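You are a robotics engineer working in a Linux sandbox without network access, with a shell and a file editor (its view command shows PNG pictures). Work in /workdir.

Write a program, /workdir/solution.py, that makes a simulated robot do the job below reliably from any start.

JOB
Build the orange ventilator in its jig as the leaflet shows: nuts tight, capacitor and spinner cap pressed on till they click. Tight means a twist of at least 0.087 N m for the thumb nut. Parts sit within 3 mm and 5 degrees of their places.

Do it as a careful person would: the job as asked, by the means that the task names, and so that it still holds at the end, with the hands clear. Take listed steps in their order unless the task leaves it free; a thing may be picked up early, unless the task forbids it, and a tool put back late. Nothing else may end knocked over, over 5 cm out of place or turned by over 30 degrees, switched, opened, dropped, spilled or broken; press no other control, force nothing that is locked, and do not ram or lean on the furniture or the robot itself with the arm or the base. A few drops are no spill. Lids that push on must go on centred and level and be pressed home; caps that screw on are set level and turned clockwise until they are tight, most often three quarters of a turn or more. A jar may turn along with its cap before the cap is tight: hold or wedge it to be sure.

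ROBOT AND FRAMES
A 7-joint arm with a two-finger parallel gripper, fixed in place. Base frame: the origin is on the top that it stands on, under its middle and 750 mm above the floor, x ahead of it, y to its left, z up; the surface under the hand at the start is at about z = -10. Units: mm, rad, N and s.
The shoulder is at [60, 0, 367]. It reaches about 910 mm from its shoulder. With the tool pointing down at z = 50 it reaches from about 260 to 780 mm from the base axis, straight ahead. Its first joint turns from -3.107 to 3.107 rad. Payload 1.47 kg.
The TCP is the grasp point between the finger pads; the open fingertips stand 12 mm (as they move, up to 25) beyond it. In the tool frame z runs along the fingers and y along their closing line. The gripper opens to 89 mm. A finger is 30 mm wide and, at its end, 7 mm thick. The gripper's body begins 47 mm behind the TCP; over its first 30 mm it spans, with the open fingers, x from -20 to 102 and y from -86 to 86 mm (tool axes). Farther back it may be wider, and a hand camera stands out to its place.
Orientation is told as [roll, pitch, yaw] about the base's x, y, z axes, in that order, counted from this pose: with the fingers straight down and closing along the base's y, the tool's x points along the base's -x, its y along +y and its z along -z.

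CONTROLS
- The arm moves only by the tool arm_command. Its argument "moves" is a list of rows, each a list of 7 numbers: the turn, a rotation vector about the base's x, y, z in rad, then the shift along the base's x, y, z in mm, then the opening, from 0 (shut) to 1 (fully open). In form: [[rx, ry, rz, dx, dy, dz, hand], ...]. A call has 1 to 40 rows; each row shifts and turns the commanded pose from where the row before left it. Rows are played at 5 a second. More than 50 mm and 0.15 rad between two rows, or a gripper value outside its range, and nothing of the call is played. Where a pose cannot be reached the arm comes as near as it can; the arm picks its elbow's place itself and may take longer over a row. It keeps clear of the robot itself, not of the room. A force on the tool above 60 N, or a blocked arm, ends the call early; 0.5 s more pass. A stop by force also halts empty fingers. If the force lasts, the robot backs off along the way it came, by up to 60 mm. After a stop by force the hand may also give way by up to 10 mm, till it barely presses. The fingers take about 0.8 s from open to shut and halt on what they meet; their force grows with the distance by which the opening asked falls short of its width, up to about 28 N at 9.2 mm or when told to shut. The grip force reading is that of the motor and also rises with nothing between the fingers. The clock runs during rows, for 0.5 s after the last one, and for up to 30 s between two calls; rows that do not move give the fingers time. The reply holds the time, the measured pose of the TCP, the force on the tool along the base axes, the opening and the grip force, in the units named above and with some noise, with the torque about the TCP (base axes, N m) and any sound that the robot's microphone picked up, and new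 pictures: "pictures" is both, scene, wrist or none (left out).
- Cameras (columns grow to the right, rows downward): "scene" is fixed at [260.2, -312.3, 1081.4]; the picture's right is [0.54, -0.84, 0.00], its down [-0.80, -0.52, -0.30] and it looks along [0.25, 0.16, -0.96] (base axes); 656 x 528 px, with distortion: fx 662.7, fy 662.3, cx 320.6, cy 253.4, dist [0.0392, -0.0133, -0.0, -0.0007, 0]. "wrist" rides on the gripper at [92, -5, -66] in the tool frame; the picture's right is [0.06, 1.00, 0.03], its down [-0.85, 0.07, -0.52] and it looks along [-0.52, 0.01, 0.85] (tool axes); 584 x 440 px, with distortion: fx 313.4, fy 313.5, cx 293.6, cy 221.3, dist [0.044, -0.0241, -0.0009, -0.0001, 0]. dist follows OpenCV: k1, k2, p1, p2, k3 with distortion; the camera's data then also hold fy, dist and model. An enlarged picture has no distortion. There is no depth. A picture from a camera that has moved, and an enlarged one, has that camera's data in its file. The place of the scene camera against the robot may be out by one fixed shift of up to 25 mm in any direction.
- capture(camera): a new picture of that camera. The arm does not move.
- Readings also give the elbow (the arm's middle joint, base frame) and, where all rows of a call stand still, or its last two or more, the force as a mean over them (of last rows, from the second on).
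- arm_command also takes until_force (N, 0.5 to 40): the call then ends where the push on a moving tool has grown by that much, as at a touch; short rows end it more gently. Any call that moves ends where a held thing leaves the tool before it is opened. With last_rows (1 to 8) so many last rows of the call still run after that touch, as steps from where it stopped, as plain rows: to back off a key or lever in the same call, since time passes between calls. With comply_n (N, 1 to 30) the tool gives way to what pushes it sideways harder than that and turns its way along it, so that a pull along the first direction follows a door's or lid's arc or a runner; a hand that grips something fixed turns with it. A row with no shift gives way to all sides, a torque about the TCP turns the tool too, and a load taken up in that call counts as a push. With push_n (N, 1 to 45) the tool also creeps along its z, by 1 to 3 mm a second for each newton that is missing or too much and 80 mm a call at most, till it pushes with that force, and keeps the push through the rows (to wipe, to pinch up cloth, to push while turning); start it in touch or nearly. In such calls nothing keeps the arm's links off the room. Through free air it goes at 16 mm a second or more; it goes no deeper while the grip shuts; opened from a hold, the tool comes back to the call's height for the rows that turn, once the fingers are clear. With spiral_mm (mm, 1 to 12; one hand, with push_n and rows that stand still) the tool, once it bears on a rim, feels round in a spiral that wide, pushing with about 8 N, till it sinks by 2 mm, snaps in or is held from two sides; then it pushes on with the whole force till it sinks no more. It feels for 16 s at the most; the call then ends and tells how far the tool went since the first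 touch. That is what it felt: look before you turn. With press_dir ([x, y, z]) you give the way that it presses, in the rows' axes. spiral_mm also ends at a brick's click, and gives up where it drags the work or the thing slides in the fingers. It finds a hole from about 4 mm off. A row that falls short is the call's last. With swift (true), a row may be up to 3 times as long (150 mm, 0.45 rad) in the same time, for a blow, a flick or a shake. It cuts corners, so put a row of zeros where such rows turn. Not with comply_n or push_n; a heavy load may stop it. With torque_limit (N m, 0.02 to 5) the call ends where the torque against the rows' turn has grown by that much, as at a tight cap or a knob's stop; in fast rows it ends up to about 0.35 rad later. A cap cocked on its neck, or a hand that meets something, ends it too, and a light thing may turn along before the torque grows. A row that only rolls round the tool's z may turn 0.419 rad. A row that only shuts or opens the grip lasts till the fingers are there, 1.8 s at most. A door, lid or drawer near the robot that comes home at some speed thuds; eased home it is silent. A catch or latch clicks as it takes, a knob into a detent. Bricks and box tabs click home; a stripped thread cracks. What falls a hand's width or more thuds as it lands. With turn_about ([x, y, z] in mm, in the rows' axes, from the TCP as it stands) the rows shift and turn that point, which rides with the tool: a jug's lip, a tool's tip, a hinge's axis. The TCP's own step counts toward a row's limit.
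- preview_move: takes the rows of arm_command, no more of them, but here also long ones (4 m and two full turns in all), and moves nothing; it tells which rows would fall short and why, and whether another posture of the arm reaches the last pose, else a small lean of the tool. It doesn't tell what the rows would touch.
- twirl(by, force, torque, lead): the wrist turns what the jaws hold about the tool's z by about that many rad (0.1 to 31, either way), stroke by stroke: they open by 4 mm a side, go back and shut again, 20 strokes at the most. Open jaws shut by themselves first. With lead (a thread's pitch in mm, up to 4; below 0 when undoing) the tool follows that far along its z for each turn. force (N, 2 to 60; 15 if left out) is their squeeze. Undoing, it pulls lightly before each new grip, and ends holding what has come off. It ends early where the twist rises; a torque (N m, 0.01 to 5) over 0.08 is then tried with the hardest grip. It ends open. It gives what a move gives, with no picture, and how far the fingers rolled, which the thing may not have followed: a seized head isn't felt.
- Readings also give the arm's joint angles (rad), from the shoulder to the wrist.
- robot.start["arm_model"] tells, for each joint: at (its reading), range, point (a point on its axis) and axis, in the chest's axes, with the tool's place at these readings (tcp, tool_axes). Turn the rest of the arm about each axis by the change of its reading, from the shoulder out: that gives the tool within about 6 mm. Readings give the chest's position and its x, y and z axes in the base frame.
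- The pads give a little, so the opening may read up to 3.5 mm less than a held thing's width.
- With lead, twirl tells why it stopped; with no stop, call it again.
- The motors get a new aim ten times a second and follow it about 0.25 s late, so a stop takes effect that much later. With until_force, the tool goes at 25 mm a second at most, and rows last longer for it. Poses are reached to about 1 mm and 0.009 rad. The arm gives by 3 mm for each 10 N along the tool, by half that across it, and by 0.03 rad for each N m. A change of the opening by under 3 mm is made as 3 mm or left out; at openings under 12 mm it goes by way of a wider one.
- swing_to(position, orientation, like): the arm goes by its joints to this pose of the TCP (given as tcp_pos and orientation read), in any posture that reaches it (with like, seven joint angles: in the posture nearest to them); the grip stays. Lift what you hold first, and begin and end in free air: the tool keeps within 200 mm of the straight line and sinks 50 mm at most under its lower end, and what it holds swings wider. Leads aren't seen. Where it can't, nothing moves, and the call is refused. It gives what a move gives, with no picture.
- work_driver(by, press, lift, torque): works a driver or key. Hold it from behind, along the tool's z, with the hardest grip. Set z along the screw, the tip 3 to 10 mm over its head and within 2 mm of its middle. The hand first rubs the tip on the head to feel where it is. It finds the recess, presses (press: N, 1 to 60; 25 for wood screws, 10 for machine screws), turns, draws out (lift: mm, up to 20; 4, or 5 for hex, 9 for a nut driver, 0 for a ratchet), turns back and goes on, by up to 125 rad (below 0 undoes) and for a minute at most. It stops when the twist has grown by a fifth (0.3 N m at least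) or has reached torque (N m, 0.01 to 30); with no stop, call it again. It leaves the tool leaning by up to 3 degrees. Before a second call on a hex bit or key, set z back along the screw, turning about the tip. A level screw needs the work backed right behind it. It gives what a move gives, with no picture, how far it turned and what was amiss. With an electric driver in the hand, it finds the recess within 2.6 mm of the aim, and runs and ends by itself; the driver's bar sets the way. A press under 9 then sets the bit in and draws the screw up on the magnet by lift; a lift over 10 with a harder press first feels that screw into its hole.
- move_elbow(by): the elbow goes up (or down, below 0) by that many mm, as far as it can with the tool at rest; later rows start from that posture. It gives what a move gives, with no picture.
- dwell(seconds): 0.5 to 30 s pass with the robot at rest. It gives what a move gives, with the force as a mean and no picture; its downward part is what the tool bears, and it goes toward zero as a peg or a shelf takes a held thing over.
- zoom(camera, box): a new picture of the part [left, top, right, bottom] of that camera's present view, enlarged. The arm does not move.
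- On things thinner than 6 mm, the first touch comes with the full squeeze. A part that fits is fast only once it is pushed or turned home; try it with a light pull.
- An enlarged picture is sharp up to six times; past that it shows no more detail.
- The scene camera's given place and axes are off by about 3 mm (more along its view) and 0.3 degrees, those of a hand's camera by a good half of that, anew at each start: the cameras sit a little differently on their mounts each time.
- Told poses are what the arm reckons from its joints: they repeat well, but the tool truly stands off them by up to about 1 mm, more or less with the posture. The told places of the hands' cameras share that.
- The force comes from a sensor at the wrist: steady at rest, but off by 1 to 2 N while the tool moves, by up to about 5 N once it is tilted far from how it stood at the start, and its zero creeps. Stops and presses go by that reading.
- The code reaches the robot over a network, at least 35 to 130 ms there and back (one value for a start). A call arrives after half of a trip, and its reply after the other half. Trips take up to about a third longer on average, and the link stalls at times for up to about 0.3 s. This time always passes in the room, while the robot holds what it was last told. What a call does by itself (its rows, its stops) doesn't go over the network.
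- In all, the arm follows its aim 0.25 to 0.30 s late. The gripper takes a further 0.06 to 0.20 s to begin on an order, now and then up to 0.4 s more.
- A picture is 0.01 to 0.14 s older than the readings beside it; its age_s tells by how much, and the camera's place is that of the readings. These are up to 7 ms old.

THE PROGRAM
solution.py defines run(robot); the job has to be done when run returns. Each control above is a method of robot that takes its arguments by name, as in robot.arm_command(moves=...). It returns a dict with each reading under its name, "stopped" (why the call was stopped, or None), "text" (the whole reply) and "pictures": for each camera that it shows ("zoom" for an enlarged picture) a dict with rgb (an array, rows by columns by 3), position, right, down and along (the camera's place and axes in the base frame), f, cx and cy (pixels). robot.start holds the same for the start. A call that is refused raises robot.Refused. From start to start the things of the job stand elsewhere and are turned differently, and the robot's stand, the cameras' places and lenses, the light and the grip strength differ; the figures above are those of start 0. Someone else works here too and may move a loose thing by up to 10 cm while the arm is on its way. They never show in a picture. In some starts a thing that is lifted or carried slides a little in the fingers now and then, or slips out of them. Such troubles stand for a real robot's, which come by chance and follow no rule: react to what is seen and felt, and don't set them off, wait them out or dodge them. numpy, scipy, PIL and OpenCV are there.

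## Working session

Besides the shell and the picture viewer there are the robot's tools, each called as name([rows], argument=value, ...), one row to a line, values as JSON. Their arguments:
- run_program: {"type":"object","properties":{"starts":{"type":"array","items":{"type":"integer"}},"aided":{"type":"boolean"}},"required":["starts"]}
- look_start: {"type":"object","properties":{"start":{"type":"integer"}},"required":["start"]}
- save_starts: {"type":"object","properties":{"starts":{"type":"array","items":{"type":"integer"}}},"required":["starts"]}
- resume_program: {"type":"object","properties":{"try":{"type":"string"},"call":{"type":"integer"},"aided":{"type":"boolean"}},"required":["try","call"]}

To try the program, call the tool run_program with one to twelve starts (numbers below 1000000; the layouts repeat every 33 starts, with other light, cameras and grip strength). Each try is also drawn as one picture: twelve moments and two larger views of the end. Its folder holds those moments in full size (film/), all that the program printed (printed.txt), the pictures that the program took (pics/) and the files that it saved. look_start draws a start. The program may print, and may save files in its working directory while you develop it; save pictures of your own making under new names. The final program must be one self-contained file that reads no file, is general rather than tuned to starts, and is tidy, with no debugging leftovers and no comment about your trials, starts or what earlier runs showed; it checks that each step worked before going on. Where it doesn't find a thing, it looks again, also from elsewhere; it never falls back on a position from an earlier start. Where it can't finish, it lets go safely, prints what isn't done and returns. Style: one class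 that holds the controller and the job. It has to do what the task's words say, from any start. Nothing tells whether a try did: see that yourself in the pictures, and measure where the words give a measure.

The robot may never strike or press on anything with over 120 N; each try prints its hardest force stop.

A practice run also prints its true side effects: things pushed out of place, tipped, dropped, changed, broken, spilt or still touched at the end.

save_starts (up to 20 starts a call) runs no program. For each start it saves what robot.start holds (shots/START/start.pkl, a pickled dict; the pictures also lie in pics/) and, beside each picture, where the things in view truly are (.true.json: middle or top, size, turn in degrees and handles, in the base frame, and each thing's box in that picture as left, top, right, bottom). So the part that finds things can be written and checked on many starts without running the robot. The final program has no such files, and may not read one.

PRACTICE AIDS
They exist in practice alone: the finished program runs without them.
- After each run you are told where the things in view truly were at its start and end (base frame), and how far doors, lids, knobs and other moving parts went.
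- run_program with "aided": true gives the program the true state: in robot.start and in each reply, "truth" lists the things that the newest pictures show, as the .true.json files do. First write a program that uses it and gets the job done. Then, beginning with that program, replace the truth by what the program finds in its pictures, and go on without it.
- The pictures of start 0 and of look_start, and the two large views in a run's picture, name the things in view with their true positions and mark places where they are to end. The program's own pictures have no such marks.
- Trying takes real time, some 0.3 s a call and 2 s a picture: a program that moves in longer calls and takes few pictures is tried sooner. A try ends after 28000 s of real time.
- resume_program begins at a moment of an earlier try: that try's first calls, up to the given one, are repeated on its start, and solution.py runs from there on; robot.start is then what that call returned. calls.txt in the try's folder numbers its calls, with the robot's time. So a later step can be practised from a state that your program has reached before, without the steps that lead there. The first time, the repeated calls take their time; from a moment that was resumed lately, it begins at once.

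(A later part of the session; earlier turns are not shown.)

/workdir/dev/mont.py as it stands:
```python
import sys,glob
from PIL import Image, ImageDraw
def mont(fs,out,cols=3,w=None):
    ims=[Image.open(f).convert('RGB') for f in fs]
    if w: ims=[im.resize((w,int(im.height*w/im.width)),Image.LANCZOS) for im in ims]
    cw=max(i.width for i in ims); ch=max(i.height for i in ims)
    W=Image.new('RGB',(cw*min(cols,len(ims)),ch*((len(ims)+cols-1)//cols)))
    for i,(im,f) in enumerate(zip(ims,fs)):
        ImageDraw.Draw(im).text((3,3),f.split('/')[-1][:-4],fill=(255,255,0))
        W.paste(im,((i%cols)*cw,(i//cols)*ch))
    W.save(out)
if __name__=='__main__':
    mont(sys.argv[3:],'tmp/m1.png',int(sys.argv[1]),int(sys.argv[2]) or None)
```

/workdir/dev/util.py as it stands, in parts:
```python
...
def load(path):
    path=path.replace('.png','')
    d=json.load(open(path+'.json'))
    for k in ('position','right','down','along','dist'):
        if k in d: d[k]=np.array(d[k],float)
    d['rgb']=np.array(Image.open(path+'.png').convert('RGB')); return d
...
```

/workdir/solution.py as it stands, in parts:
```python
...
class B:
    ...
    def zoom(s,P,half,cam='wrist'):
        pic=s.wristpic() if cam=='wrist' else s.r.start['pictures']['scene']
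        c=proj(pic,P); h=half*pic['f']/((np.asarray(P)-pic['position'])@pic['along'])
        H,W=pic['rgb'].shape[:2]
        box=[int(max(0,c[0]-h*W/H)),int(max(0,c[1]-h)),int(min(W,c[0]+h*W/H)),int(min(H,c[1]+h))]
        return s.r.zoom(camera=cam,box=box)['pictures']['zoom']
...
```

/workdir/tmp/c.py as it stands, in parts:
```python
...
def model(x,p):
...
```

run_program(starts=[0,8])

```text
start 0: the program ran to its end; ended at 18 s after 12 calls; force stops 0; side effects: none; picture: runs/006_start0/film.png
truly, at the start (base frame, mm): bronze bush middle [294.0, 6.0, -3.0], turned 50.0 degrees; bronze bush middle [681.0, -26.0, -3.0], turned 5.0 degrees; wound stator middle [475.0, 120.0, 8.0], turned 86.0 degrees; motor rotor middle [261.0, -202.0, 50.0], turned -95.0 degrees; nylon spacer middle [652.0, -394.0, -4.0], turned 11.0 degrees; front shell middle [354.0, 224.0, 13.0], turned -21.0 degrees; black grommet middle [579.0, -163.0, -5.0], turned -67.0 degrees; black grommet middle [545.0, -299.0, -5.0], turned -1.0 degrees; black grommet middle [354.0, 6.0, -5.0], turned 175.0 degrees; black grommet middle [722.0, -329.0, -5.0], turned -127.0 degrees; fan impeller middle [719.0, -179.0, 1.0], turned 163.0 degrees; thumb nut middle [532.0, -201.0, -4.0], turned 122.0 degrees; thumb nut middle [426.0, 39.0, -4.0], turned 177.0 degrees; thumb nut middle [644.0, -461.0, -4.0], turned -41.0 degrees; thumb nut middle [388.0, -72.0, -4.0], turned 114.0 degrees; run capacitor middle [396.0, -21.0, -1.0], turned -69.0 degrees
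truly, at the end (base frame, mm): bronze bush middle [294.0, 6.0, -3.0], turned 50.0 degrees; bronze bush middle [681.0, -26.0, -3.0], turned 5.0 degrees; wound stator middle [475.0, 120.0, 8.0], turned 86.0 degrees; motor rotor middle [261.0, -202.0, 50.0], turned -95.0 degrees; nylon spacer middle [652.0, -394.0, -4.0], turned 11.0 degrees; front shell middle [354.0, 224.0, 13.0], turned -21.0 degrees; black grommet middle [579.0, -163.0, -5.0], turned -67.0 degrees; black grommet middle [545.0, -299.0, -5.0], turned -1.0 degrees; black grommet middle [354.0, 6.0, -5.0], turned 175.0 degrees; black grommet middle [722.0, -329.0, -5.0], turned -127.0 degrees; fan impeller middle [719.0, -179.0, 1.0], turned 163.0 degrees; thumb nut middle [532.0, -201.0, -4.0], turned 122.0 degrees; thumb nut middle [426.0, 39.0, -4.0], turned 177.0 degrees; thumb nut middle [644.0, -461.0, -4.0], turned -41.0 degrees; thumb nut middle [388.0, -72.0, -4.0], turned 114.0 degrees; run capacitor middle [396.0, -21.0, -1.0], turned -69.0 degrees
ik [-1.13  0.05  0.    1.84 -0.5   1.51  2.09] 0.0 got [-1.1    0.044 -0.033  1.84  -0.492  1.504  2.086]
 t 3.2 p [142.2, -444.0, 395.2] cp [ 142.7 -444.2  395.2] o [-0.003, 0.545, 0.016] F [0.2, 0.3, -0.2] T [-0.03, 0.04, 0.02] gap 89.0 0.0   
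ik [-0.52  0.05  0.    1.84 -0.5   1.51  2.09] 0.0 got [-0.744  0.045  0.232  1.84  -0.51   1.513  2.101]
 t 7.2 p [382.5, -316.3, 395.5] cp [ 382.5 -316.4  395.2] o [-0.007, 0.551, 0.625] F [-0.4, 0.4, -0.2] T [-0.05, -0.04, 0.04] gap 89.0 0.0   
ik [ 0.09  0.05  0.    1.84 -0.5   1.51  2.09] 0.0 got [ 0.04   0.044  0.056  1.843 -0.504  1.504  2.096]
 t 9.9 p [506.0, -74.2, 395.0] cp [505.7 -74.2 395.2] o [-0.009, 0.55, 1.237] F [-0.3, 0.5, 0.1] T [-0.04, -0.05, 0.04] gap 89.0 0.0   
ik [ 0.7   0.05  0.    1.84 -0.5   1.51  2.09] 0.0 got [ 0.675  0.047  0.028  1.838 -0.499  1.508  2.094]
 t 13.8 p [467.6, 195.2, 395.1] cp [467.7 194.8 395.2] o [-0.007, 0.55, 1.845] F [-0.2, 0.0, -0.3] T [-0.01, -0.02, 0.01] gap 89.0 0.0   
ik [ 1.32  0.05  0.    1.84 -0.5   1.51  2.09] 0.0 got [ 0.972  0.049  0.351  1.838 -0.511  1.517  2.103]
 t 17.8 p [282.2, 393.9, 395.4] cp [282.2 393.4 395.2] o [-0.003, 0.548, 2.457] F [-0.1, 0.0, -0.2] T [-0.01, -0.01, -0.01] gap 89.0 0.1

start 8: the program ran to its end; ended at 21 s after 12 calls; force stops 0; side effects: none; picture: runs/006_start8/film.png
truly, at the start (base frame, mm): bronze bush middle [389.0, 134.0, 0.0], turned -103.0 degrees; bronze bush middle [648.0, 105.0, 0.0], turned -39.0 degrees; wound stator middle [358.0, 209.0, 11.0], turned -16.0 degrees; motor rotor middle [272.0, 409.0, 8.0], turned -8.0 degrees; nylon spacer middle [220.0, 180.0, -1.0], turned 128.0 degrees; front shell middle [389.0, 330.0, 17.0], turned -5.0 degrees; black grommet middle [811.0, 37.0, -2.0], turned 148.0 degrees; black grommet middle [516.0, 65.0, -2.0], turned 165.0 degrees; black grommet middle [599.0, 211.0, -2.0], turned -156.0 degrees; black grommet middle [623.0, -28.0, -2.0], turned -173.0 degrees; fan impeller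 middle [752.0, 269.0, 3.0], turned -14.0 degrees; thumb nut middle [717.0, -1.0, -1.0], turned -20.0 degrees; thumb nut middle [681.0, 93.0, -1.0], turned 163.0 degrees; thumb nut middle [649.0, 142.0, -1.0], turned 1.0 degrees; thumb nut middle [279.0, 56.0, -1.0], turned 28.0 degrees; run capacitor middle [457.0, 81.0, 2.0], turned -1.0 degrees
truly, at the end (base frame, mm): bronze bush middle [389.0, 134.0, 0.0], turned -103.0 degrees; bronze bush middle [648.0, 105.0, 0.0], turned -39.0 degrees; wound stator middle [358.0, 209.0, 11.0], turned -16.0 degrees; motor rotor middle [272.0, 409.0, 8.0], turned -8.0 degrees; nylon spacer middle [220.0, 180.0, -1.0], turned 128.0 degrees; front shell middle [389.0, 330.0, 17.0], turned -5.0 degrees; black grommet middle [811.0, 37.0, -2.0], turned 148.0 degrees; black grommet middle [516.0, 65.0, -2.0], turned 165.0 degrees; black grommet middle [599.0, 211.0, -2.0], turned -156.0 degrees; black grommet middle [623.0, -28.0, -2.0], turned -173.0 degrees; fan impeller middle [752.0, 269.0, 3.0], turned -14.0 degrees; thumb nut middle [717.0, -1.0, -1.0], turned -20.0 degrees; thumb nut middle [681.0, 93.0, -1.0], turned 163.0 degrees; thumb nut middle [649.0, 142.0, -1.0], turned 1.0 degrees; thumb nut middle [279.0, 56.0, -1.0], turned 28.0 degrees; run capacitor middle [457.0, 81.0, 2.0], turned -1.0 degrees
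ik [ 1.31 -0.02  0.    1.93 -0.54  1.4   2.01] 0.0 got [ 1.208 -0.017  0.099  1.923 -0.534  1.396  2.007]
 t 7.6 p [288.1, 396.3, 395.6] cp [288.  396.3 395.3] o [-0.042, 0.541, 2.569] F [0.0, 0.0, 0.2] T [0.01, 0.0, 0.01] gap 88.8 0.1   
ik [ 0.7  -0.02  0.    1.93 -0.54  1.4   2.01] 0.0 got [ 0.867 -0.017 -0.168  1.927 -0.543  1.398  2.014]
 t 10.1 p [473.9, 193.8, 395.2] cp [474.1 193.8 395.3] o [-0.045, 0.546, 1.954] F [0.0, 0.1, 0.2] T [0.0, 0.0, 0.01] gap 88.8 0.0   
ik [ 0.09 -0.02  0.    1.93 -0.54  1.4   2.01] 0.0 got [ 0.522 -0.019 -0.429  1.925 -0.545  1.398  2.019]
 t 14.4 p [510.3, -79.1, 395.2] cp [510.4 -78.7 395.3] o [-0.047, 0.541, 1.344] F [0.1, 0.1, -0.2] T [-0.01, 0.01, 0.01] gap 88.8 0.2   
ik [-0.52 -0.02  0.    1.93 -0.54  1.4   2.01] 0.0 got [ 0.185 -0.023 -0.7    1.927 -0.553  1.4    2.019]
 t 17.4 p [383.9, -323.2, 395.0] cp [ 383.8 -322.8  395.3] o [-0.045, 0.543, 0.738] F [0.4, -0.1, 0.2] T [0.03, 0.05, -0.01] gap 88.8 0.0   
ik [-1.13 -0.02  0.    1.93 -0.54  1.4   2.01] 0.0 got [-0.897 -0.021 -0.237  1.929 -0.539  1.395  2.009]
 t 20.8 p [139.9, -449.9, 394.8] cp [ 140.  -450.1  395.3] o [-0.044, 0.541, 0.12] F [0.2, 0.0, 0.2] T [0.02, 0.02, 0.0] gap 88.8 0.0
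```

```bash
cd /workdir; ls runs; python3 dev/mont.py 5 400 $(ls runs/006*/pics/0*wrist.png | tail -5) $(ls runs/007*/pics/0*wrist.png | tail -5)
```

```text
002_start3
003_start3
004_start3
005_start3
006_start0
006_start8ls: cannot access 'runs/007*/pics/0*wrist.png': No such file or directory
```

View /workdir/tmp/m1.png

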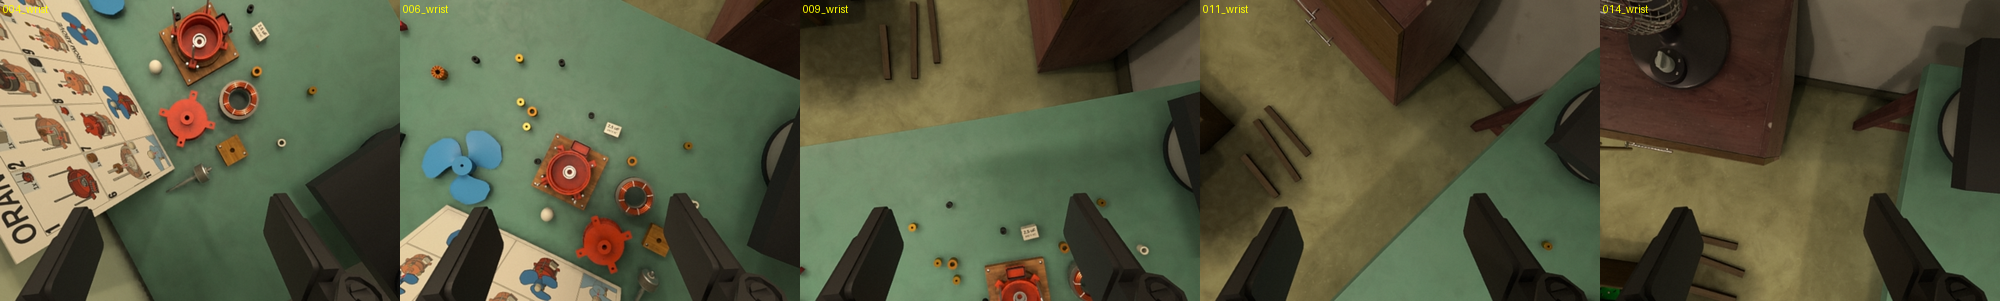

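```bash
cd /workdir; mkdir -p src; cat > src/a_head.py <<'E'
"""Assembles the orange ventilator in its jig, in the order of the leaflet.

Lengths are in mm, angles in rad and forces in N, in the robot's base frame.
Sizes of parts are nominal; the kit's own scale is measured on the jig.
"""
from types import SimpleNamespace

import cv2
import numpy as np
from scipy import ndimage
from scipy.spatial.transform import Rotation

UP = np.array([0.0, 0.0, 1.0])
TOOL_DOWN = np.diag([-1.0, 1.0, -1.0])
SHOULDER = np.array([60.0, 0.0])
FULL_GAP = 89.0

STUD_CIRCLE, STUD_RADIUS, STUD_TOP = 53.2, 2.2, 102.4
POCKET_OUT, POCKET_FLOOR, POCKET_TOP = 58.0, 31.0, 37.3
E
cat > src/b_geom.py <<'E'


# ---------------------------------------------------------------- geometry

def turn(vector):
    return Rotation.from_rotvec(vector).as_matrix()


def turn_vector(matrix):
    return Rotation.from_matrix(matrix).as_rotvec()


def wrap(angle, period=2 * np.pi):
    return (angle + period / 2) % period - period / 2


def heading(angle):
    angle = np.asarray(angle, float)
    return np.stack([np.cos(angle), np.sin(angle), 0 * angle], -1)


def bearing(vector):
    return float(np.arctan2(vector[1], vector[0]))


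def unit(vector):
    return vector / np.linalg.norm(vector, axis=-1, keepdims=True)


def point(xy, z):
    return np.array([xy[0], xy[1], z], float)


def apart(a, b):
    return float(np.hypot(a[0] - b[0], a[1] - b[1]))


def tool_axes(side, lean=0.0):
    """Fingers down, the camera toward the bearing `side`, the wrist leaning that way by `lean`."""
    return turn(UP * (side + np.pi)) @ turn([0.0, -lean, 0.0]) @ TOOL_DOWN


def side_of(axes):
    return bearing(axes[:, 1]) + np.pi / 2


def tip_reach(gap):
    """How far the fingertips stand beyond the TCP at this opening."""
    return np.sqrt(57.0 ** 2 - ((gap - 16.0) / 2) ** 2) - 31.5


# ---------------------------------------------------------------- pictures

def make_view(picture):
    return SimpleNamespace(
        rgb=picture["rgb"], eye=np.array(picture["position"], float),
        axes=np.array([picture["right"], picture["down"], picture["along"]], float).T,
        focal=np.array([picture["f"], picture.get("fy", picture["f"])]),
        middle=np.array([picture["cx"], picture["cy"]]), dist=picture.get("dist"), tones=None)


def remount(view, fix):
    """The view with its camera shifted by fix[:3] and turned by fix[3:], in its own axes."""
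    moved = SimpleNamespace(**vars(view))
    moved.eye, moved.axes = view.eye + view.axes @ fix[:3], view.axes @ turn(fix[3:])
    return moved


def distort(xy, dist):
    k1, k2, p1, p2, k3 = dist
    x, y = xy[..., 0], xy[..., 1]
    r = np.minimum(x * x + y * y, 2.5)
    k = 1 + r * (k1 + r * (k2 + r * k3))
    return np.stack([x * k + 2 * p1 * x * y + p2 * (r + 2 * x * x),
                     y * k + p1 * (r + 2 * y * y) + 2 * p2 * x * y], -1)


def project(view, points):
    local = (points - view.eye) @ view.axes
    xy = local[..., :2] / np.maximum(local[..., 2:], 1.0)
    return view.middle + view.focal * (xy if view.dist is None else distort(xy, view.dist))


def on_level(view, pixels, z):
    """Where the rays of these pixels meet the level z."""
    seen = xy = (np.asarray(pixels, float) - view.middle) / view.focal
    for _ in range(0 if view.dist is None else 6):
        xy = xy + seen - distort(xy, view.dist)
    rays = xy @ view.axes[:, :2].T + view.axes[:, 2]
    return view.eye + rays * ((z - view.eye[2]) / np.minimum(rays[..., 2:], -1e-3))


def in_frame(view, pixels, margin=0.0):
    size = np.array(view.rgb.shape[1::-1]) - 1
    return ((pixels >= margin) & (pixels <= size - margin)).all(-1)


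def sample(image, pixels):
    flat = pixels.reshape(pixels.shape[0], -1, 2).astype(np.float32)
    values = cv2.remap(image, flat, None, cv2.INTER_LINEAR, borderMode=cv2.BORDER_REPLICATE)
    return values.reshape(pixels.shape[:-1] + image.shape[2:])


def tones(view):
    """Lightness, red against green and blue against green, all as logarithms."""
    if view.tones is None:
        smooth = cv2.GaussianBlur(view.rgb.astype(np.float32), (0, 0), 0.8)
        red, green, blue = np.moveaxis(np.log(smooth + 12), -1, 0)
        view.tones = np.dstack([(red + green + blue) / 3, red - green, blue - green])
    return view.tones


def level_grid(centre, half, step):
    """Points on a level square about the centre, rows along y and columns along x."""
    line = np.arange(-half, half + step / 2, step)
    x, y = np.meshgrid(line, line)
    return np.asarray(centre, float) + np.stack([x, y, 0 * x], -1)


def disc_mean(image, radius):
    n = int(np.ceil(radius))
    x, y = np.mgrid[-n:n + 1, -n:n + 1]
    disc = (np.hypot(x, y) <= radius).astype(np.float32)
    return cv2.filter2D(image.astype(np.float32), -1, disc / disc.sum())
E
cat > src/c_fit.py <<'E'


# ---------------------------------------------------------------- outlines
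# An outline is a function of the eye's place in a part's own frame. It gives the
# edges seen from there, a row for each point: its place and the edge's direction.

def circle(radius, z, count=48, centre=(0.0, 0.0)):
    angles = (np.arange(count) + 0.5) * 2 * np.pi / count
    return np.hstack([point(centre, z) + radius * heading(angles), heading(angles + np.pi / 2)])


def near_arc(eye, radius, z, count=48, sign=1):
    edge = circle(radius, z, count)
    return edge[sign * (edge[:, :2] @ eye[:2] - radius ** 2) > 0]


def line(start, end, count):
    start, end = np.array(start, float), np.array(end, float)
    share = (np.arange(count)[:, None] + 0.5) / count
    return np.hstack([start + share * (end - start), np.tile(unit(end - start), (count, 1))])


def flanks(eye, radius, low, high, count, centre=(0.0, 0.0)):
    """The two contour lines of an upright cylinder."""
    offset = eye[:2] - centre
    spread = np.arccos(min(1.0, radius / max(np.hypot(*offset), 1e-6)))
    feet = [point(centre, 0) + radius * heading(bearing(offset) + s * spread) for s in (-1, 1)]
    return np.vstack([line(foot + low * UP, foot + high * UP, count) for foot in feet])


def dome(eye, radius, top, count, centre=(0.0, 0.0)):
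    """The upper contour of a ball."""
    middle = point(centre, top - radius)
    across = unit(np.cross(UP, eye - middle))
    over = np.cross(unit(eye - middle), across)
    angles = np.linspace(0.3, np.pi - 0.3, count)[:, None]
    return np.hstack([middle + radius * (np.cos(angles) * across + np.sin(angles) * over),
                      np.cos(angles) * over - np.sin(angles) * across])


def stud_places():
    """The studs in the jig's frame, whose x points at the capacitor's pocket."""
    return STUD_CIRCLE * heading(np.pi / 4 + np.arange(4) * np.pi / 2)


def stud_edges(eye, centre, length, count):
    return np.vstack([flanks(eye, STUD_RADIUS, STUD_TOP - length, STUD_TOP - 3, count, centre),
                      dome(eye, STUD_RADIUS, STUD_TOP, count // 2, centre)])


def jig_outline(eye):
    return np.vstack([circle(14.28, 26.2, 72), circle(5.5, 20.4, 36)]
                     + [stud_edges(eye, stud[:2], 45, 16) for stud in stud_places()])


# ---------------------------------------------------------------- fitting outlines to pictures

def make_pose(place, yaw=0.0, scale=1.0):
    return SimpleNamespace(place=np.array(place, float), axes=turn(UP * yaw), scale=scale, match=0.0)


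def shifted(pose, step):
    """The pose after a shift step[:3], a turn step[3:6] and a growth step[6]."""
    return SimpleNamespace(place=pose.place + step[:3], axes=turn(step[3:6]) @ pose.axes,
                           scale=pose.scale + step[6], match=pose.match)


def placed(pose, local):
    return pose.place + pose.scale * np.asarray(local, float) @ pose.axes.T


def drawn(view, outline, pose):
    """The outline's points that this view shows: in the part's frame, as pixels, and their normals."""
    edges = outline((view.eye - pose.place) @ pose.axes / pose.scale)
    pixels = project(view, placed(pose, edges[:, :3]))
    along = project(view, placed(pose, edges[:, :3] + 0.05 * edges[:, 3:])) - pixels
    normals = unit(along[:, ::-1] * [1, -1] + 1e-12)
    keep = in_frame(view, pixels, 2)
    return edges[keep, :3], pixels[keep], normals[keep]


def contrast(difference):
    """The strength of an edge; a change of hue counts for more than one of lightness."""
    return np.sqrt(np.square(difference) @ np.float32([1, 4, 4]))


def edge_offsets(view, pixels, normals, reach):
    """How far along each normal the likeliest edge lies, and whether there is one."""
    steps = np.arange(-reach - 1.5, reach + 1.51, 0.25)
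    values = sample(tones(view), pixels[:, None] + steps[None, :, None] * normals[:, None])
    strength, steps = contrast(values[:, 10:] - values[:, :-10]), steps[5:-5]
    peak = (strength[:, 1:-1] >= strength[:, :-2]) & (strength[:, 1:-1] > strength[:, 2:])
    strength, steps = strength[:, 1:-1] * peak, steps[1:-1]
    best = (np.sqrt(strength) * np.exp(-0.5 * (steps / reach) ** 2)).argmax(1)
    return steps[best], strength[np.arange(len(best)), best] > 0.07


def fit(views, outline, pose, freedom, reaches=(8, 5, 3, 2), mount=None):
    """Draws the pose onto the edges in the views.

    `freedom` holds the expected errors of the pose, a row of seven numbers (see `shifted`) for each.
    With `mount`, the expected errors of the camera's mount, a fix for these is found too.
    """
    freedom = np.atleast_2d(np.array(freedom, float))
    count = len(freedom)

    def state(x):
        fix = None if mount is None else x[count:] * mount
        return shifted(pose, x[:count] @ freedom), views if fix is None else [remount(v, fix) for v in views], fix

    def errors(x, marks):
        now, cameras, _ = state(x)
        return np.concatenate([((project(camera, placed(now, local)) - seen) * normals).sum(1)
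                               for camera, (local, seen, normals) in zip(cameras, marks)])

    for view in views:
        tones(view)
    x = np.zeros(count + (0 if mount is None else 6))
    match = 0.0
    for reach in reaches:
        now, cameras, _ = state(x)
        marks, total = [], 0
        for camera in cameras:
            local, pixels, normals = drawn(camera, outline, now)
            total += len(local)
            if len(local):
                offsets, found = edge_offsets(camera, pixels, normals, reach)
                local, pixels, normals = local[found], (pixels + offsets[:, None] * normals)[found], normals[found]
            marks.append((local, pixels, normals))
        error = errors(x, marks)
        if len(error) < 8:
            match = 0.0
            break
        slopes = np.array([errors(x + 1e-3 * e, marks) - error for e in np.eye(len(x))]).T / 1e-3
        step = np.zeros(len(x))
        for _ in range(8):
            weight = 0.3 / (1 + ((error + slopes @ step) / max(0.5, reach / 5)) ** 2)
            step = -np.linalg.solve(slopes.T * weight @ slopes + np.eye(len(x)), slopes.T * weight @ error + x)
        x = x + step
        match = float((np.abs(errors(x, marks)) < 1.2).sum() / total)
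    found, _, fix = state(x)
    found.match, found.fix = match, fix
    return found


def freedom(across=0.0, up=0.0, tilt=0.0, yaw=0.0, scale=0.0):
    spread = np.array([across, across, up, tilt, tilt, yaw, scale])
    return np.diag(spread)[spread > 0]


def sweep(view, outline, pose, radius):
    """Slides the pose level, by up to `radius`, to where most of its outline lies on edges."""
    _, pixels, normals = drawn(view, outline, pose)
    if len(pixels) < 8:
        return pose
    middle = project(view, pose.place)
    span = int(min(radius * view.focal[0] / ((pose.place - view.eye) @ view.axes[:, 2]), 260)) + 2
    smooth = cv2.GaussianBlur(tones(view), (0, 0), 1.5)
    by_y, by_x = np.gradient(smooth, axis=(0, 1))
    sectors = np.round(np.arctan2(normals[:, 1], normals[:, 0]) / np.pi * 8).astype(int) % 8
    score = np.zeros((2 * span + 1, 2 * span + 1), np.float32)
    for sector in set(sectors):
        c, s = heading(sector * np.pi / 8)[:2].astype(np.float32)
        clear = np.maximum(contrast(c * by_x + s * by_y) - contrast(c * by_y - s * by_x), 0)
        edge = np.pad(clear / (clear + 0.02), span)
        for u, v in np.round(pixels[sectors == sector]).astype(int):
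            score += edge[v:v + 2 * span + 1, u:u + 2 * span + 1]
    v, u = np.unravel_index(score.argmax(), score.shape)
    level = placed(pose, outline((view.eye - pose.place) @ pose.axes / pose.scale)[:, :3].mean(0))
    middle = project(view, level)
    return shifted(pose, np.r_[on_level(view, middle + [u - span, v - span], level[2]) - level, 0, 0, 0, 0])
E
cat > src/d_find.py <<'E'


# ---------------------------------------------------------------- finding things

def orange_discs(view, level):
    """The two shells as the view shows them: for each its place and how orange its middle is."""
    step = 2.0
    grid = level_grid([400, -100, level], 700, step)
    pixels = project(view, grid)
    tone = sample(tones(view), pixels)
    orange = (tone[..., 1] > 0.55) & (tone[..., 2] < -0.1) & in_frame(view, pixels)
    middle = disc_mean(orange, 11 / step)
    body = (disc_mean(orange, 46 / step) * 46 ** 2 - disc_mean(orange, 17 / step) * 17 ** 2) / (46 ** 2 - 17 ** 2)
    found = []
    for _ in range(3):
        at = np.unravel_index(body.argmax(), body.shape)
        if body[at] < 0.6:
            break
        found.append((grid[at], float(ndimage.minimum_filter(middle, 9)[at])))
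        body[np.linalg.norm(grid - grid[at], axis=-1) < 80] = 0
    return found


def pocket_bearing(view, centre, table):
    """The way from the jig's axis to the dark walls of the capacitor's pocket, and how dark they are."""
    corners = [point((POCKET_OUT + a * 10, b * 18.8), POCKET_TOP - 2) for a, b in ((-1, -1), (1, -1), (1, 1), (-1, 1))]
    walls = np.vstack([line(a, b, 12)[:, :3] for a, b in zip(corners, corners[1:] + corners[:1])])
    floor = point((POCKET_OUT, 0), POCKET_FLOOR) + (walls - walls.mean(0)) * 0.5
    angles = np.radians(np.arange(0.0, 360.0, 1.0))
    poses = [make_pose(point(centre, table), angle) for angle in angles]
    wall_tone, floor_tone = (sample(tones(view), project(view, np.array([placed(p, part) for p in poses])))
                             for part in (walls, floor))
    score = np.minimum(floor_tone[..., 1], 0.8).mean(1) + (floor_tone - wall_tone)[..., :2].sum(-1).mean(1)
    return angles[score.argmax()], float(score.max())
E
cat > src/e_arm.py <<'E'


class Trouble(Exception):
    """A step went wrong."""


class Assembler:
    """Drives the robot through the job."""

    def __init__(self, robot):
        self.robot = robot
        self.model = robot.start["arm_model"]
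        self.note(robot.start)
        self.aim, self.aim_axes = self.tcp, self.axes
        self.opening = self.gap
        self.lens = make_view(robot.start["pictures"]["wrist"])
        self.lens_place = (self.lens.eye - self.tcp) @ self.axes
        self.lens_axes = self.axes.T @ self.lens.axes
        self.mount_fix = np.zeros(6)
        self.table, self.scale = -6.0, 1.0
        self.jig = None

    # ------------------------------------------------------------ the arm

    def note(self, reply):
        self.reply = reply
        self.tcp = np.array(reply["tcp_pos"], float)
        self.axes = Rotation.from_euler("xyz", reply["orientation"]).as_matrix() @ TOOL_DOWN
        self.joints = np.array(reply["joint angles"], float)
        self.force = np.array(reply["wrist_force"], float)
        self.gap = float(reply["finger_gap"])
        return reply

    def forward(self, joints):
        """The tool's place and axes at these joint angles, and each joint's axis and a point on it."""
        turned, shift = np.eye(3), np.array(self.robot.start["chest position"], float)
        lines, points = [], []
        for axis, pivot, angle in zip(unit(np.array(self.model["axis"])), np.array(self.model["point"]),
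                                      joints - self.model["at"]):
            lines.append(turned @ axis)
            points.append(turned @ pivot + shift)
            own = cv2.Rodrigues(axis * angle)[0]
            shift, turned = shift + turned @ (pivot - own @ pivot), turned @ own
        return (turned @ self.model["tcp"] + shift, turned @ np.array(self.model["tool_axes"]).T,
                np.array(lines), np.array(points))

    def posture(self, place, axes):
        """Joint angles for this pose with the elbow straight up; None where they come near a limit."""
        azimuth = bearing(place[:2] - SHOULDER)
        joints = np.array([azimuth, 0.4, 0.0, 1.9, 0.0, 0.9, wrap(azimuth - side_of(axes))])
        free = [0, 1, 3, 4, 5, 6]
        for _ in range(40):
            at, now, lines, points = self.forward(joints)
            error = np.r_[(place - at) / 300, cv2.Rodrigues(axes @ now.T)[0].ravel()]
            if np.linalg.norm(error) < 5e-4:
                joints[6] = wrap(joints[6])
                low, high = np.array(self.model["range"]).T
                roomy = (joints > low + 0.1).all() and (joints < high - 0.1).all() and joints[3] > 0.62
                return joints if roomy else None
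            slopes = np.vstack([np.cross(lines, at - points).T / 300, lines.T])[:, free]
            step = slopes.T @ np.linalg.solve(slopes @ slopes.T + 1e-3 * np.eye(6), error)
            joints[free] += step * min(1.0, 0.4 / np.abs(step).max())
        return None

    def play(self, rows, **options):
        for first in range(0, len(rows), 40):
            self.note(self.robot.arm_command(moves=np.array(rows[first:first + 40], float).tolist(), **options))
            if self.reply["stopped"]:
                break
        return self.reply["stopped"]

    def rows_to(self, place, axes, step=45.0):
        shift, twist = place - self.aim, turn_vector(axes @ self.aim_axes.T)
        count = int(max(1, np.ceil(np.linalg.norm(shift) / step), np.ceil(np.linalg.norm(twist) / 0.14)))
        self.aim, self.aim_axes = np.array(place, float), axes
        return [[*twist / count, *shift / count, self.opening / FULL_GAP]] * count

    def still(self, count):
        return [[0, 0, 0, 0, 0, 0, self.opening / FULL_GAP]] * count

    def move(self, place=None, axes=None, step=45.0, rest=1, **options):
        """A straight move; tells why it was stopped, if it was."""
        start = self.aim
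        place = self.aim if place is None else np.array(place, float)
        rows = self.rows_to(place, self.aim_axes if axes is None else axes, step)
        stopped = self.play(rows + self.still(0 if options else rest), **options)
        if stopped and np.linalg.norm(place - start) > 0:
            way = unit(place - start)
            self.aim = start + way * ((self.tcp - start) @ way)
        return stopped

    def swing(self, place, axes):
        joints = self.posture(place, axes)
        if joints is None:
            raise Trouble("a pose is out of reach")
        angles = Rotation.from_matrix(axes @ TOOL_DOWN).as_euler("xyz")
        self.note(self.robot.swing_to(position=place.tolist(), orientation=angles.tolist(), like=joints.tolist()))
        self.aim, self.aim_axes = np.array(place, float), axes
        self.play(self.still(1))

    # ------------------------------------------------------------ the cameras

    def picture(self, camera="wrist"):
        view = make_view(self.robot.capture(camera=camera)["pictures"][camera])
        return remount(view, self.mount_fix) if camera == "wrist" else view

    def wrist_view(self):
        """The wrist camera where it is now, without a new picture."""
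        view = SimpleNamespace(**vars(self.lens))
        view.eye, view.axes = self.tcp + self.axes @ self.lens_place, self.axes @ self.lens_axes
        return remount(view, self.mount_fix)

    def close_up(self, points, margin):
        """An enlarged wrist picture that takes in these points and a margin about them."""
        view, points = self.wrist_view(), np.atleast_2d(points)
        pixels = project(view, points)
        pad = margin * view.focal[0] / max(((points - view.eye) @ view.axes[:, 2]).min(), 50.0)
        size = np.array(view.rgb.shape[1::-1])
        low, high = np.clip(pixels.min(0) - pad, 0, size - 20), np.clip(pixels.max(0) + pad, 20, size)
        box = [int(v) for v in (*low, *np.maximum(high, low + 20))]
        return remount(make_view(self.robot.zoom(camera="wrist", box=box)["pictures"]["zoom"]), self.mount_fix)

    def look_down(self, target, height, side):
        """Takes the wrist camera over the target, looking straight down, as near to `side` as can be reached."""
        for pull in (0, 60, 120, 200):
            eye = point(target[:2] - pull * unit(target[:2] - SHOULDER), self.table + height)
            for offset in sorted(np.arange(-3.0, 3.1, 0.25), key=abs):
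                down = -heading(side + offset)
                axes = np.array([np.cross(down, -UP), down, -UP]).T @ self.lens_axes.T
                place = eye - axes @ self.lens_place
                if self.posture(place, axes) is not None:
                    return self.swing(place, axes)
        raise Trouble("no view from above can be reached")

    def look_at(self, target, distance, side):
        """Puts the target in the middle of the wrist camera's picture, with the fingers down."""
        axes = tool_axes(side)
        self.swing(target - axes @ (self.lens_axes[:, 2] * distance + self.lens_place), axes)
E
cat > dev/t_collect.py <<'E'


import pickle
def run(robot):
    a=Assembler(robot); D={}
    try:
        collect(a,robot,D)
    finally:
        for k,v in D.items():
            for w in (v if isinstance(v,list) else [v]):
                if hasattr(w,'tones'): w.tones=None
        pickle.dump(D,open('data.pkl','wb'))
def collect(a,robot,D):
    a.move(point(a.tcp,max(a.tcp[2],330)))
    ds=orange_discs(make_view(robot.start['pictures']['scene']),20)
    D['scene_discs']=ds
    c=np.mean([d[0] for d in ds],0); az=bearing(c[:2]-SHOULDER)
    a.look_down(c,470,az); v=D['first']=a.picture()
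    ds=orange_discs(v,a.table+30); D['discs']=ds
    c=min(ds,key=lambda d:d[1])[0]; az=bearing(c[:2]-SHOULDER)
    a.look_down(c,310,az+1.6); v=D['top']=a.close_up(point(c,20),85)
    c=min(orange_discs(v,a.table+36),key=lambda d:d[1])[0]
    yaw,sc=pocket_bearing(v,c,a.table); D['rough']=(c,yaw,sc)
    cal=[]
    for side,dist,off in ((2.5,230,0),(1.1,300,60),(-1.1,300,-60),(-2.5,230,0)):
        a.look_at(point(c,55)+off*heading(az+side+np.pi/2),dist,az+side)
        cal.append(a.close_up(np.vstack([point(c,0)+stud_places()@turn(UP*yaw).T+100*UP,point(c,20)]),14))
    D['cal']=cal
    sv=[]
    for u in (-280,0,330):
        t=point(c,0)+heading(yaw)*90+heading(yaw+np.pi/2)*u
        a.look_down(t,480,yaw); sv.append(a.picture())
    D['survey']=sv
E
cat > dev/build.sh <<'E'
#!/bin/bash
cd /workdir; cat src/*.py "$@" > solution.py; python3 -m py_compile solution.py
E
chmod +x dev/build.sh; dev/build.sh dev/t_collect.py; cat > tmp/f.py <<'E'
import sys,pickle; sys.path.insert(0,'.')
from solution import *
for i in range(20):
    s=pickle.load(open(f'shots/{i}/start.pkl','rb')); p=s['pictures']['scene'] if 'pictures' in s else s['scene']
    print(i,[(d[0][:2],round(d[1],2)) for d in orange_discs(make_view(p),20)])
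E
python3 tmp/f.py | sed 's/array//g'
```

```text
0 [(([350., 206.]), 1.0)]
1 [(([ 254., -276.]), 1.0), (([442., -98.]), 0.02)]
2 [(([488.,  32.]), 0.93), (([ 500., -108.]), 0.06)]
3 [(([480.,  34.]), 0.53), (([ 522., -114.]), -0.0)]
4 [(([458.,  46.]), 1.0), (([ 494., -136.]), 0.06)]
5 [(([ 512., -146.]), 0.0), (([440., -56.]), 1.0)]
6 [(([ 502., -180.]), 0.1), (([474., -38.]), 1.0)]
7 [(([434., 208.]), 1.0), (([ 506., -110.]), 0.0)]
8 [(([422., 314.]), 0.67), (([538., 194.]), 0.0)]
9 [(([480.,  70.]), 1.0), (([ 486., -122.]), 0.0)]
10 [(([462., 100.]), 0.06), (([658., 142.]), 0.98)]
11 [(([ 388., -210.]), 1.0), (([ 282., -368.]), 0.0)]
12 [(([470.,  44.]), 1.0), (([ 508., -154.]), 0.02)]
13 [(([446., -72.]), 1.0), (([ 536., -176.]), 0.05)]
14 [(([390., 238.]), 1.0), (([524., 274.]), 0.03)]
15 [(([590., 232.]), 0.11), (([708., 312.]), 1.0)]
16 [(([430.,  24.]), 1.0), (([502., -90.]), 0.0)]
17 [(([326., 390.]), 0.64), (([434., 296.]), 0.03)]
18 [(([ 392., -306.]), 1.0), (([ 284., -444.]), 0.02)]
19 [(([268., 156.]), 1.0), (([498., 230.]), 0.0)]
```

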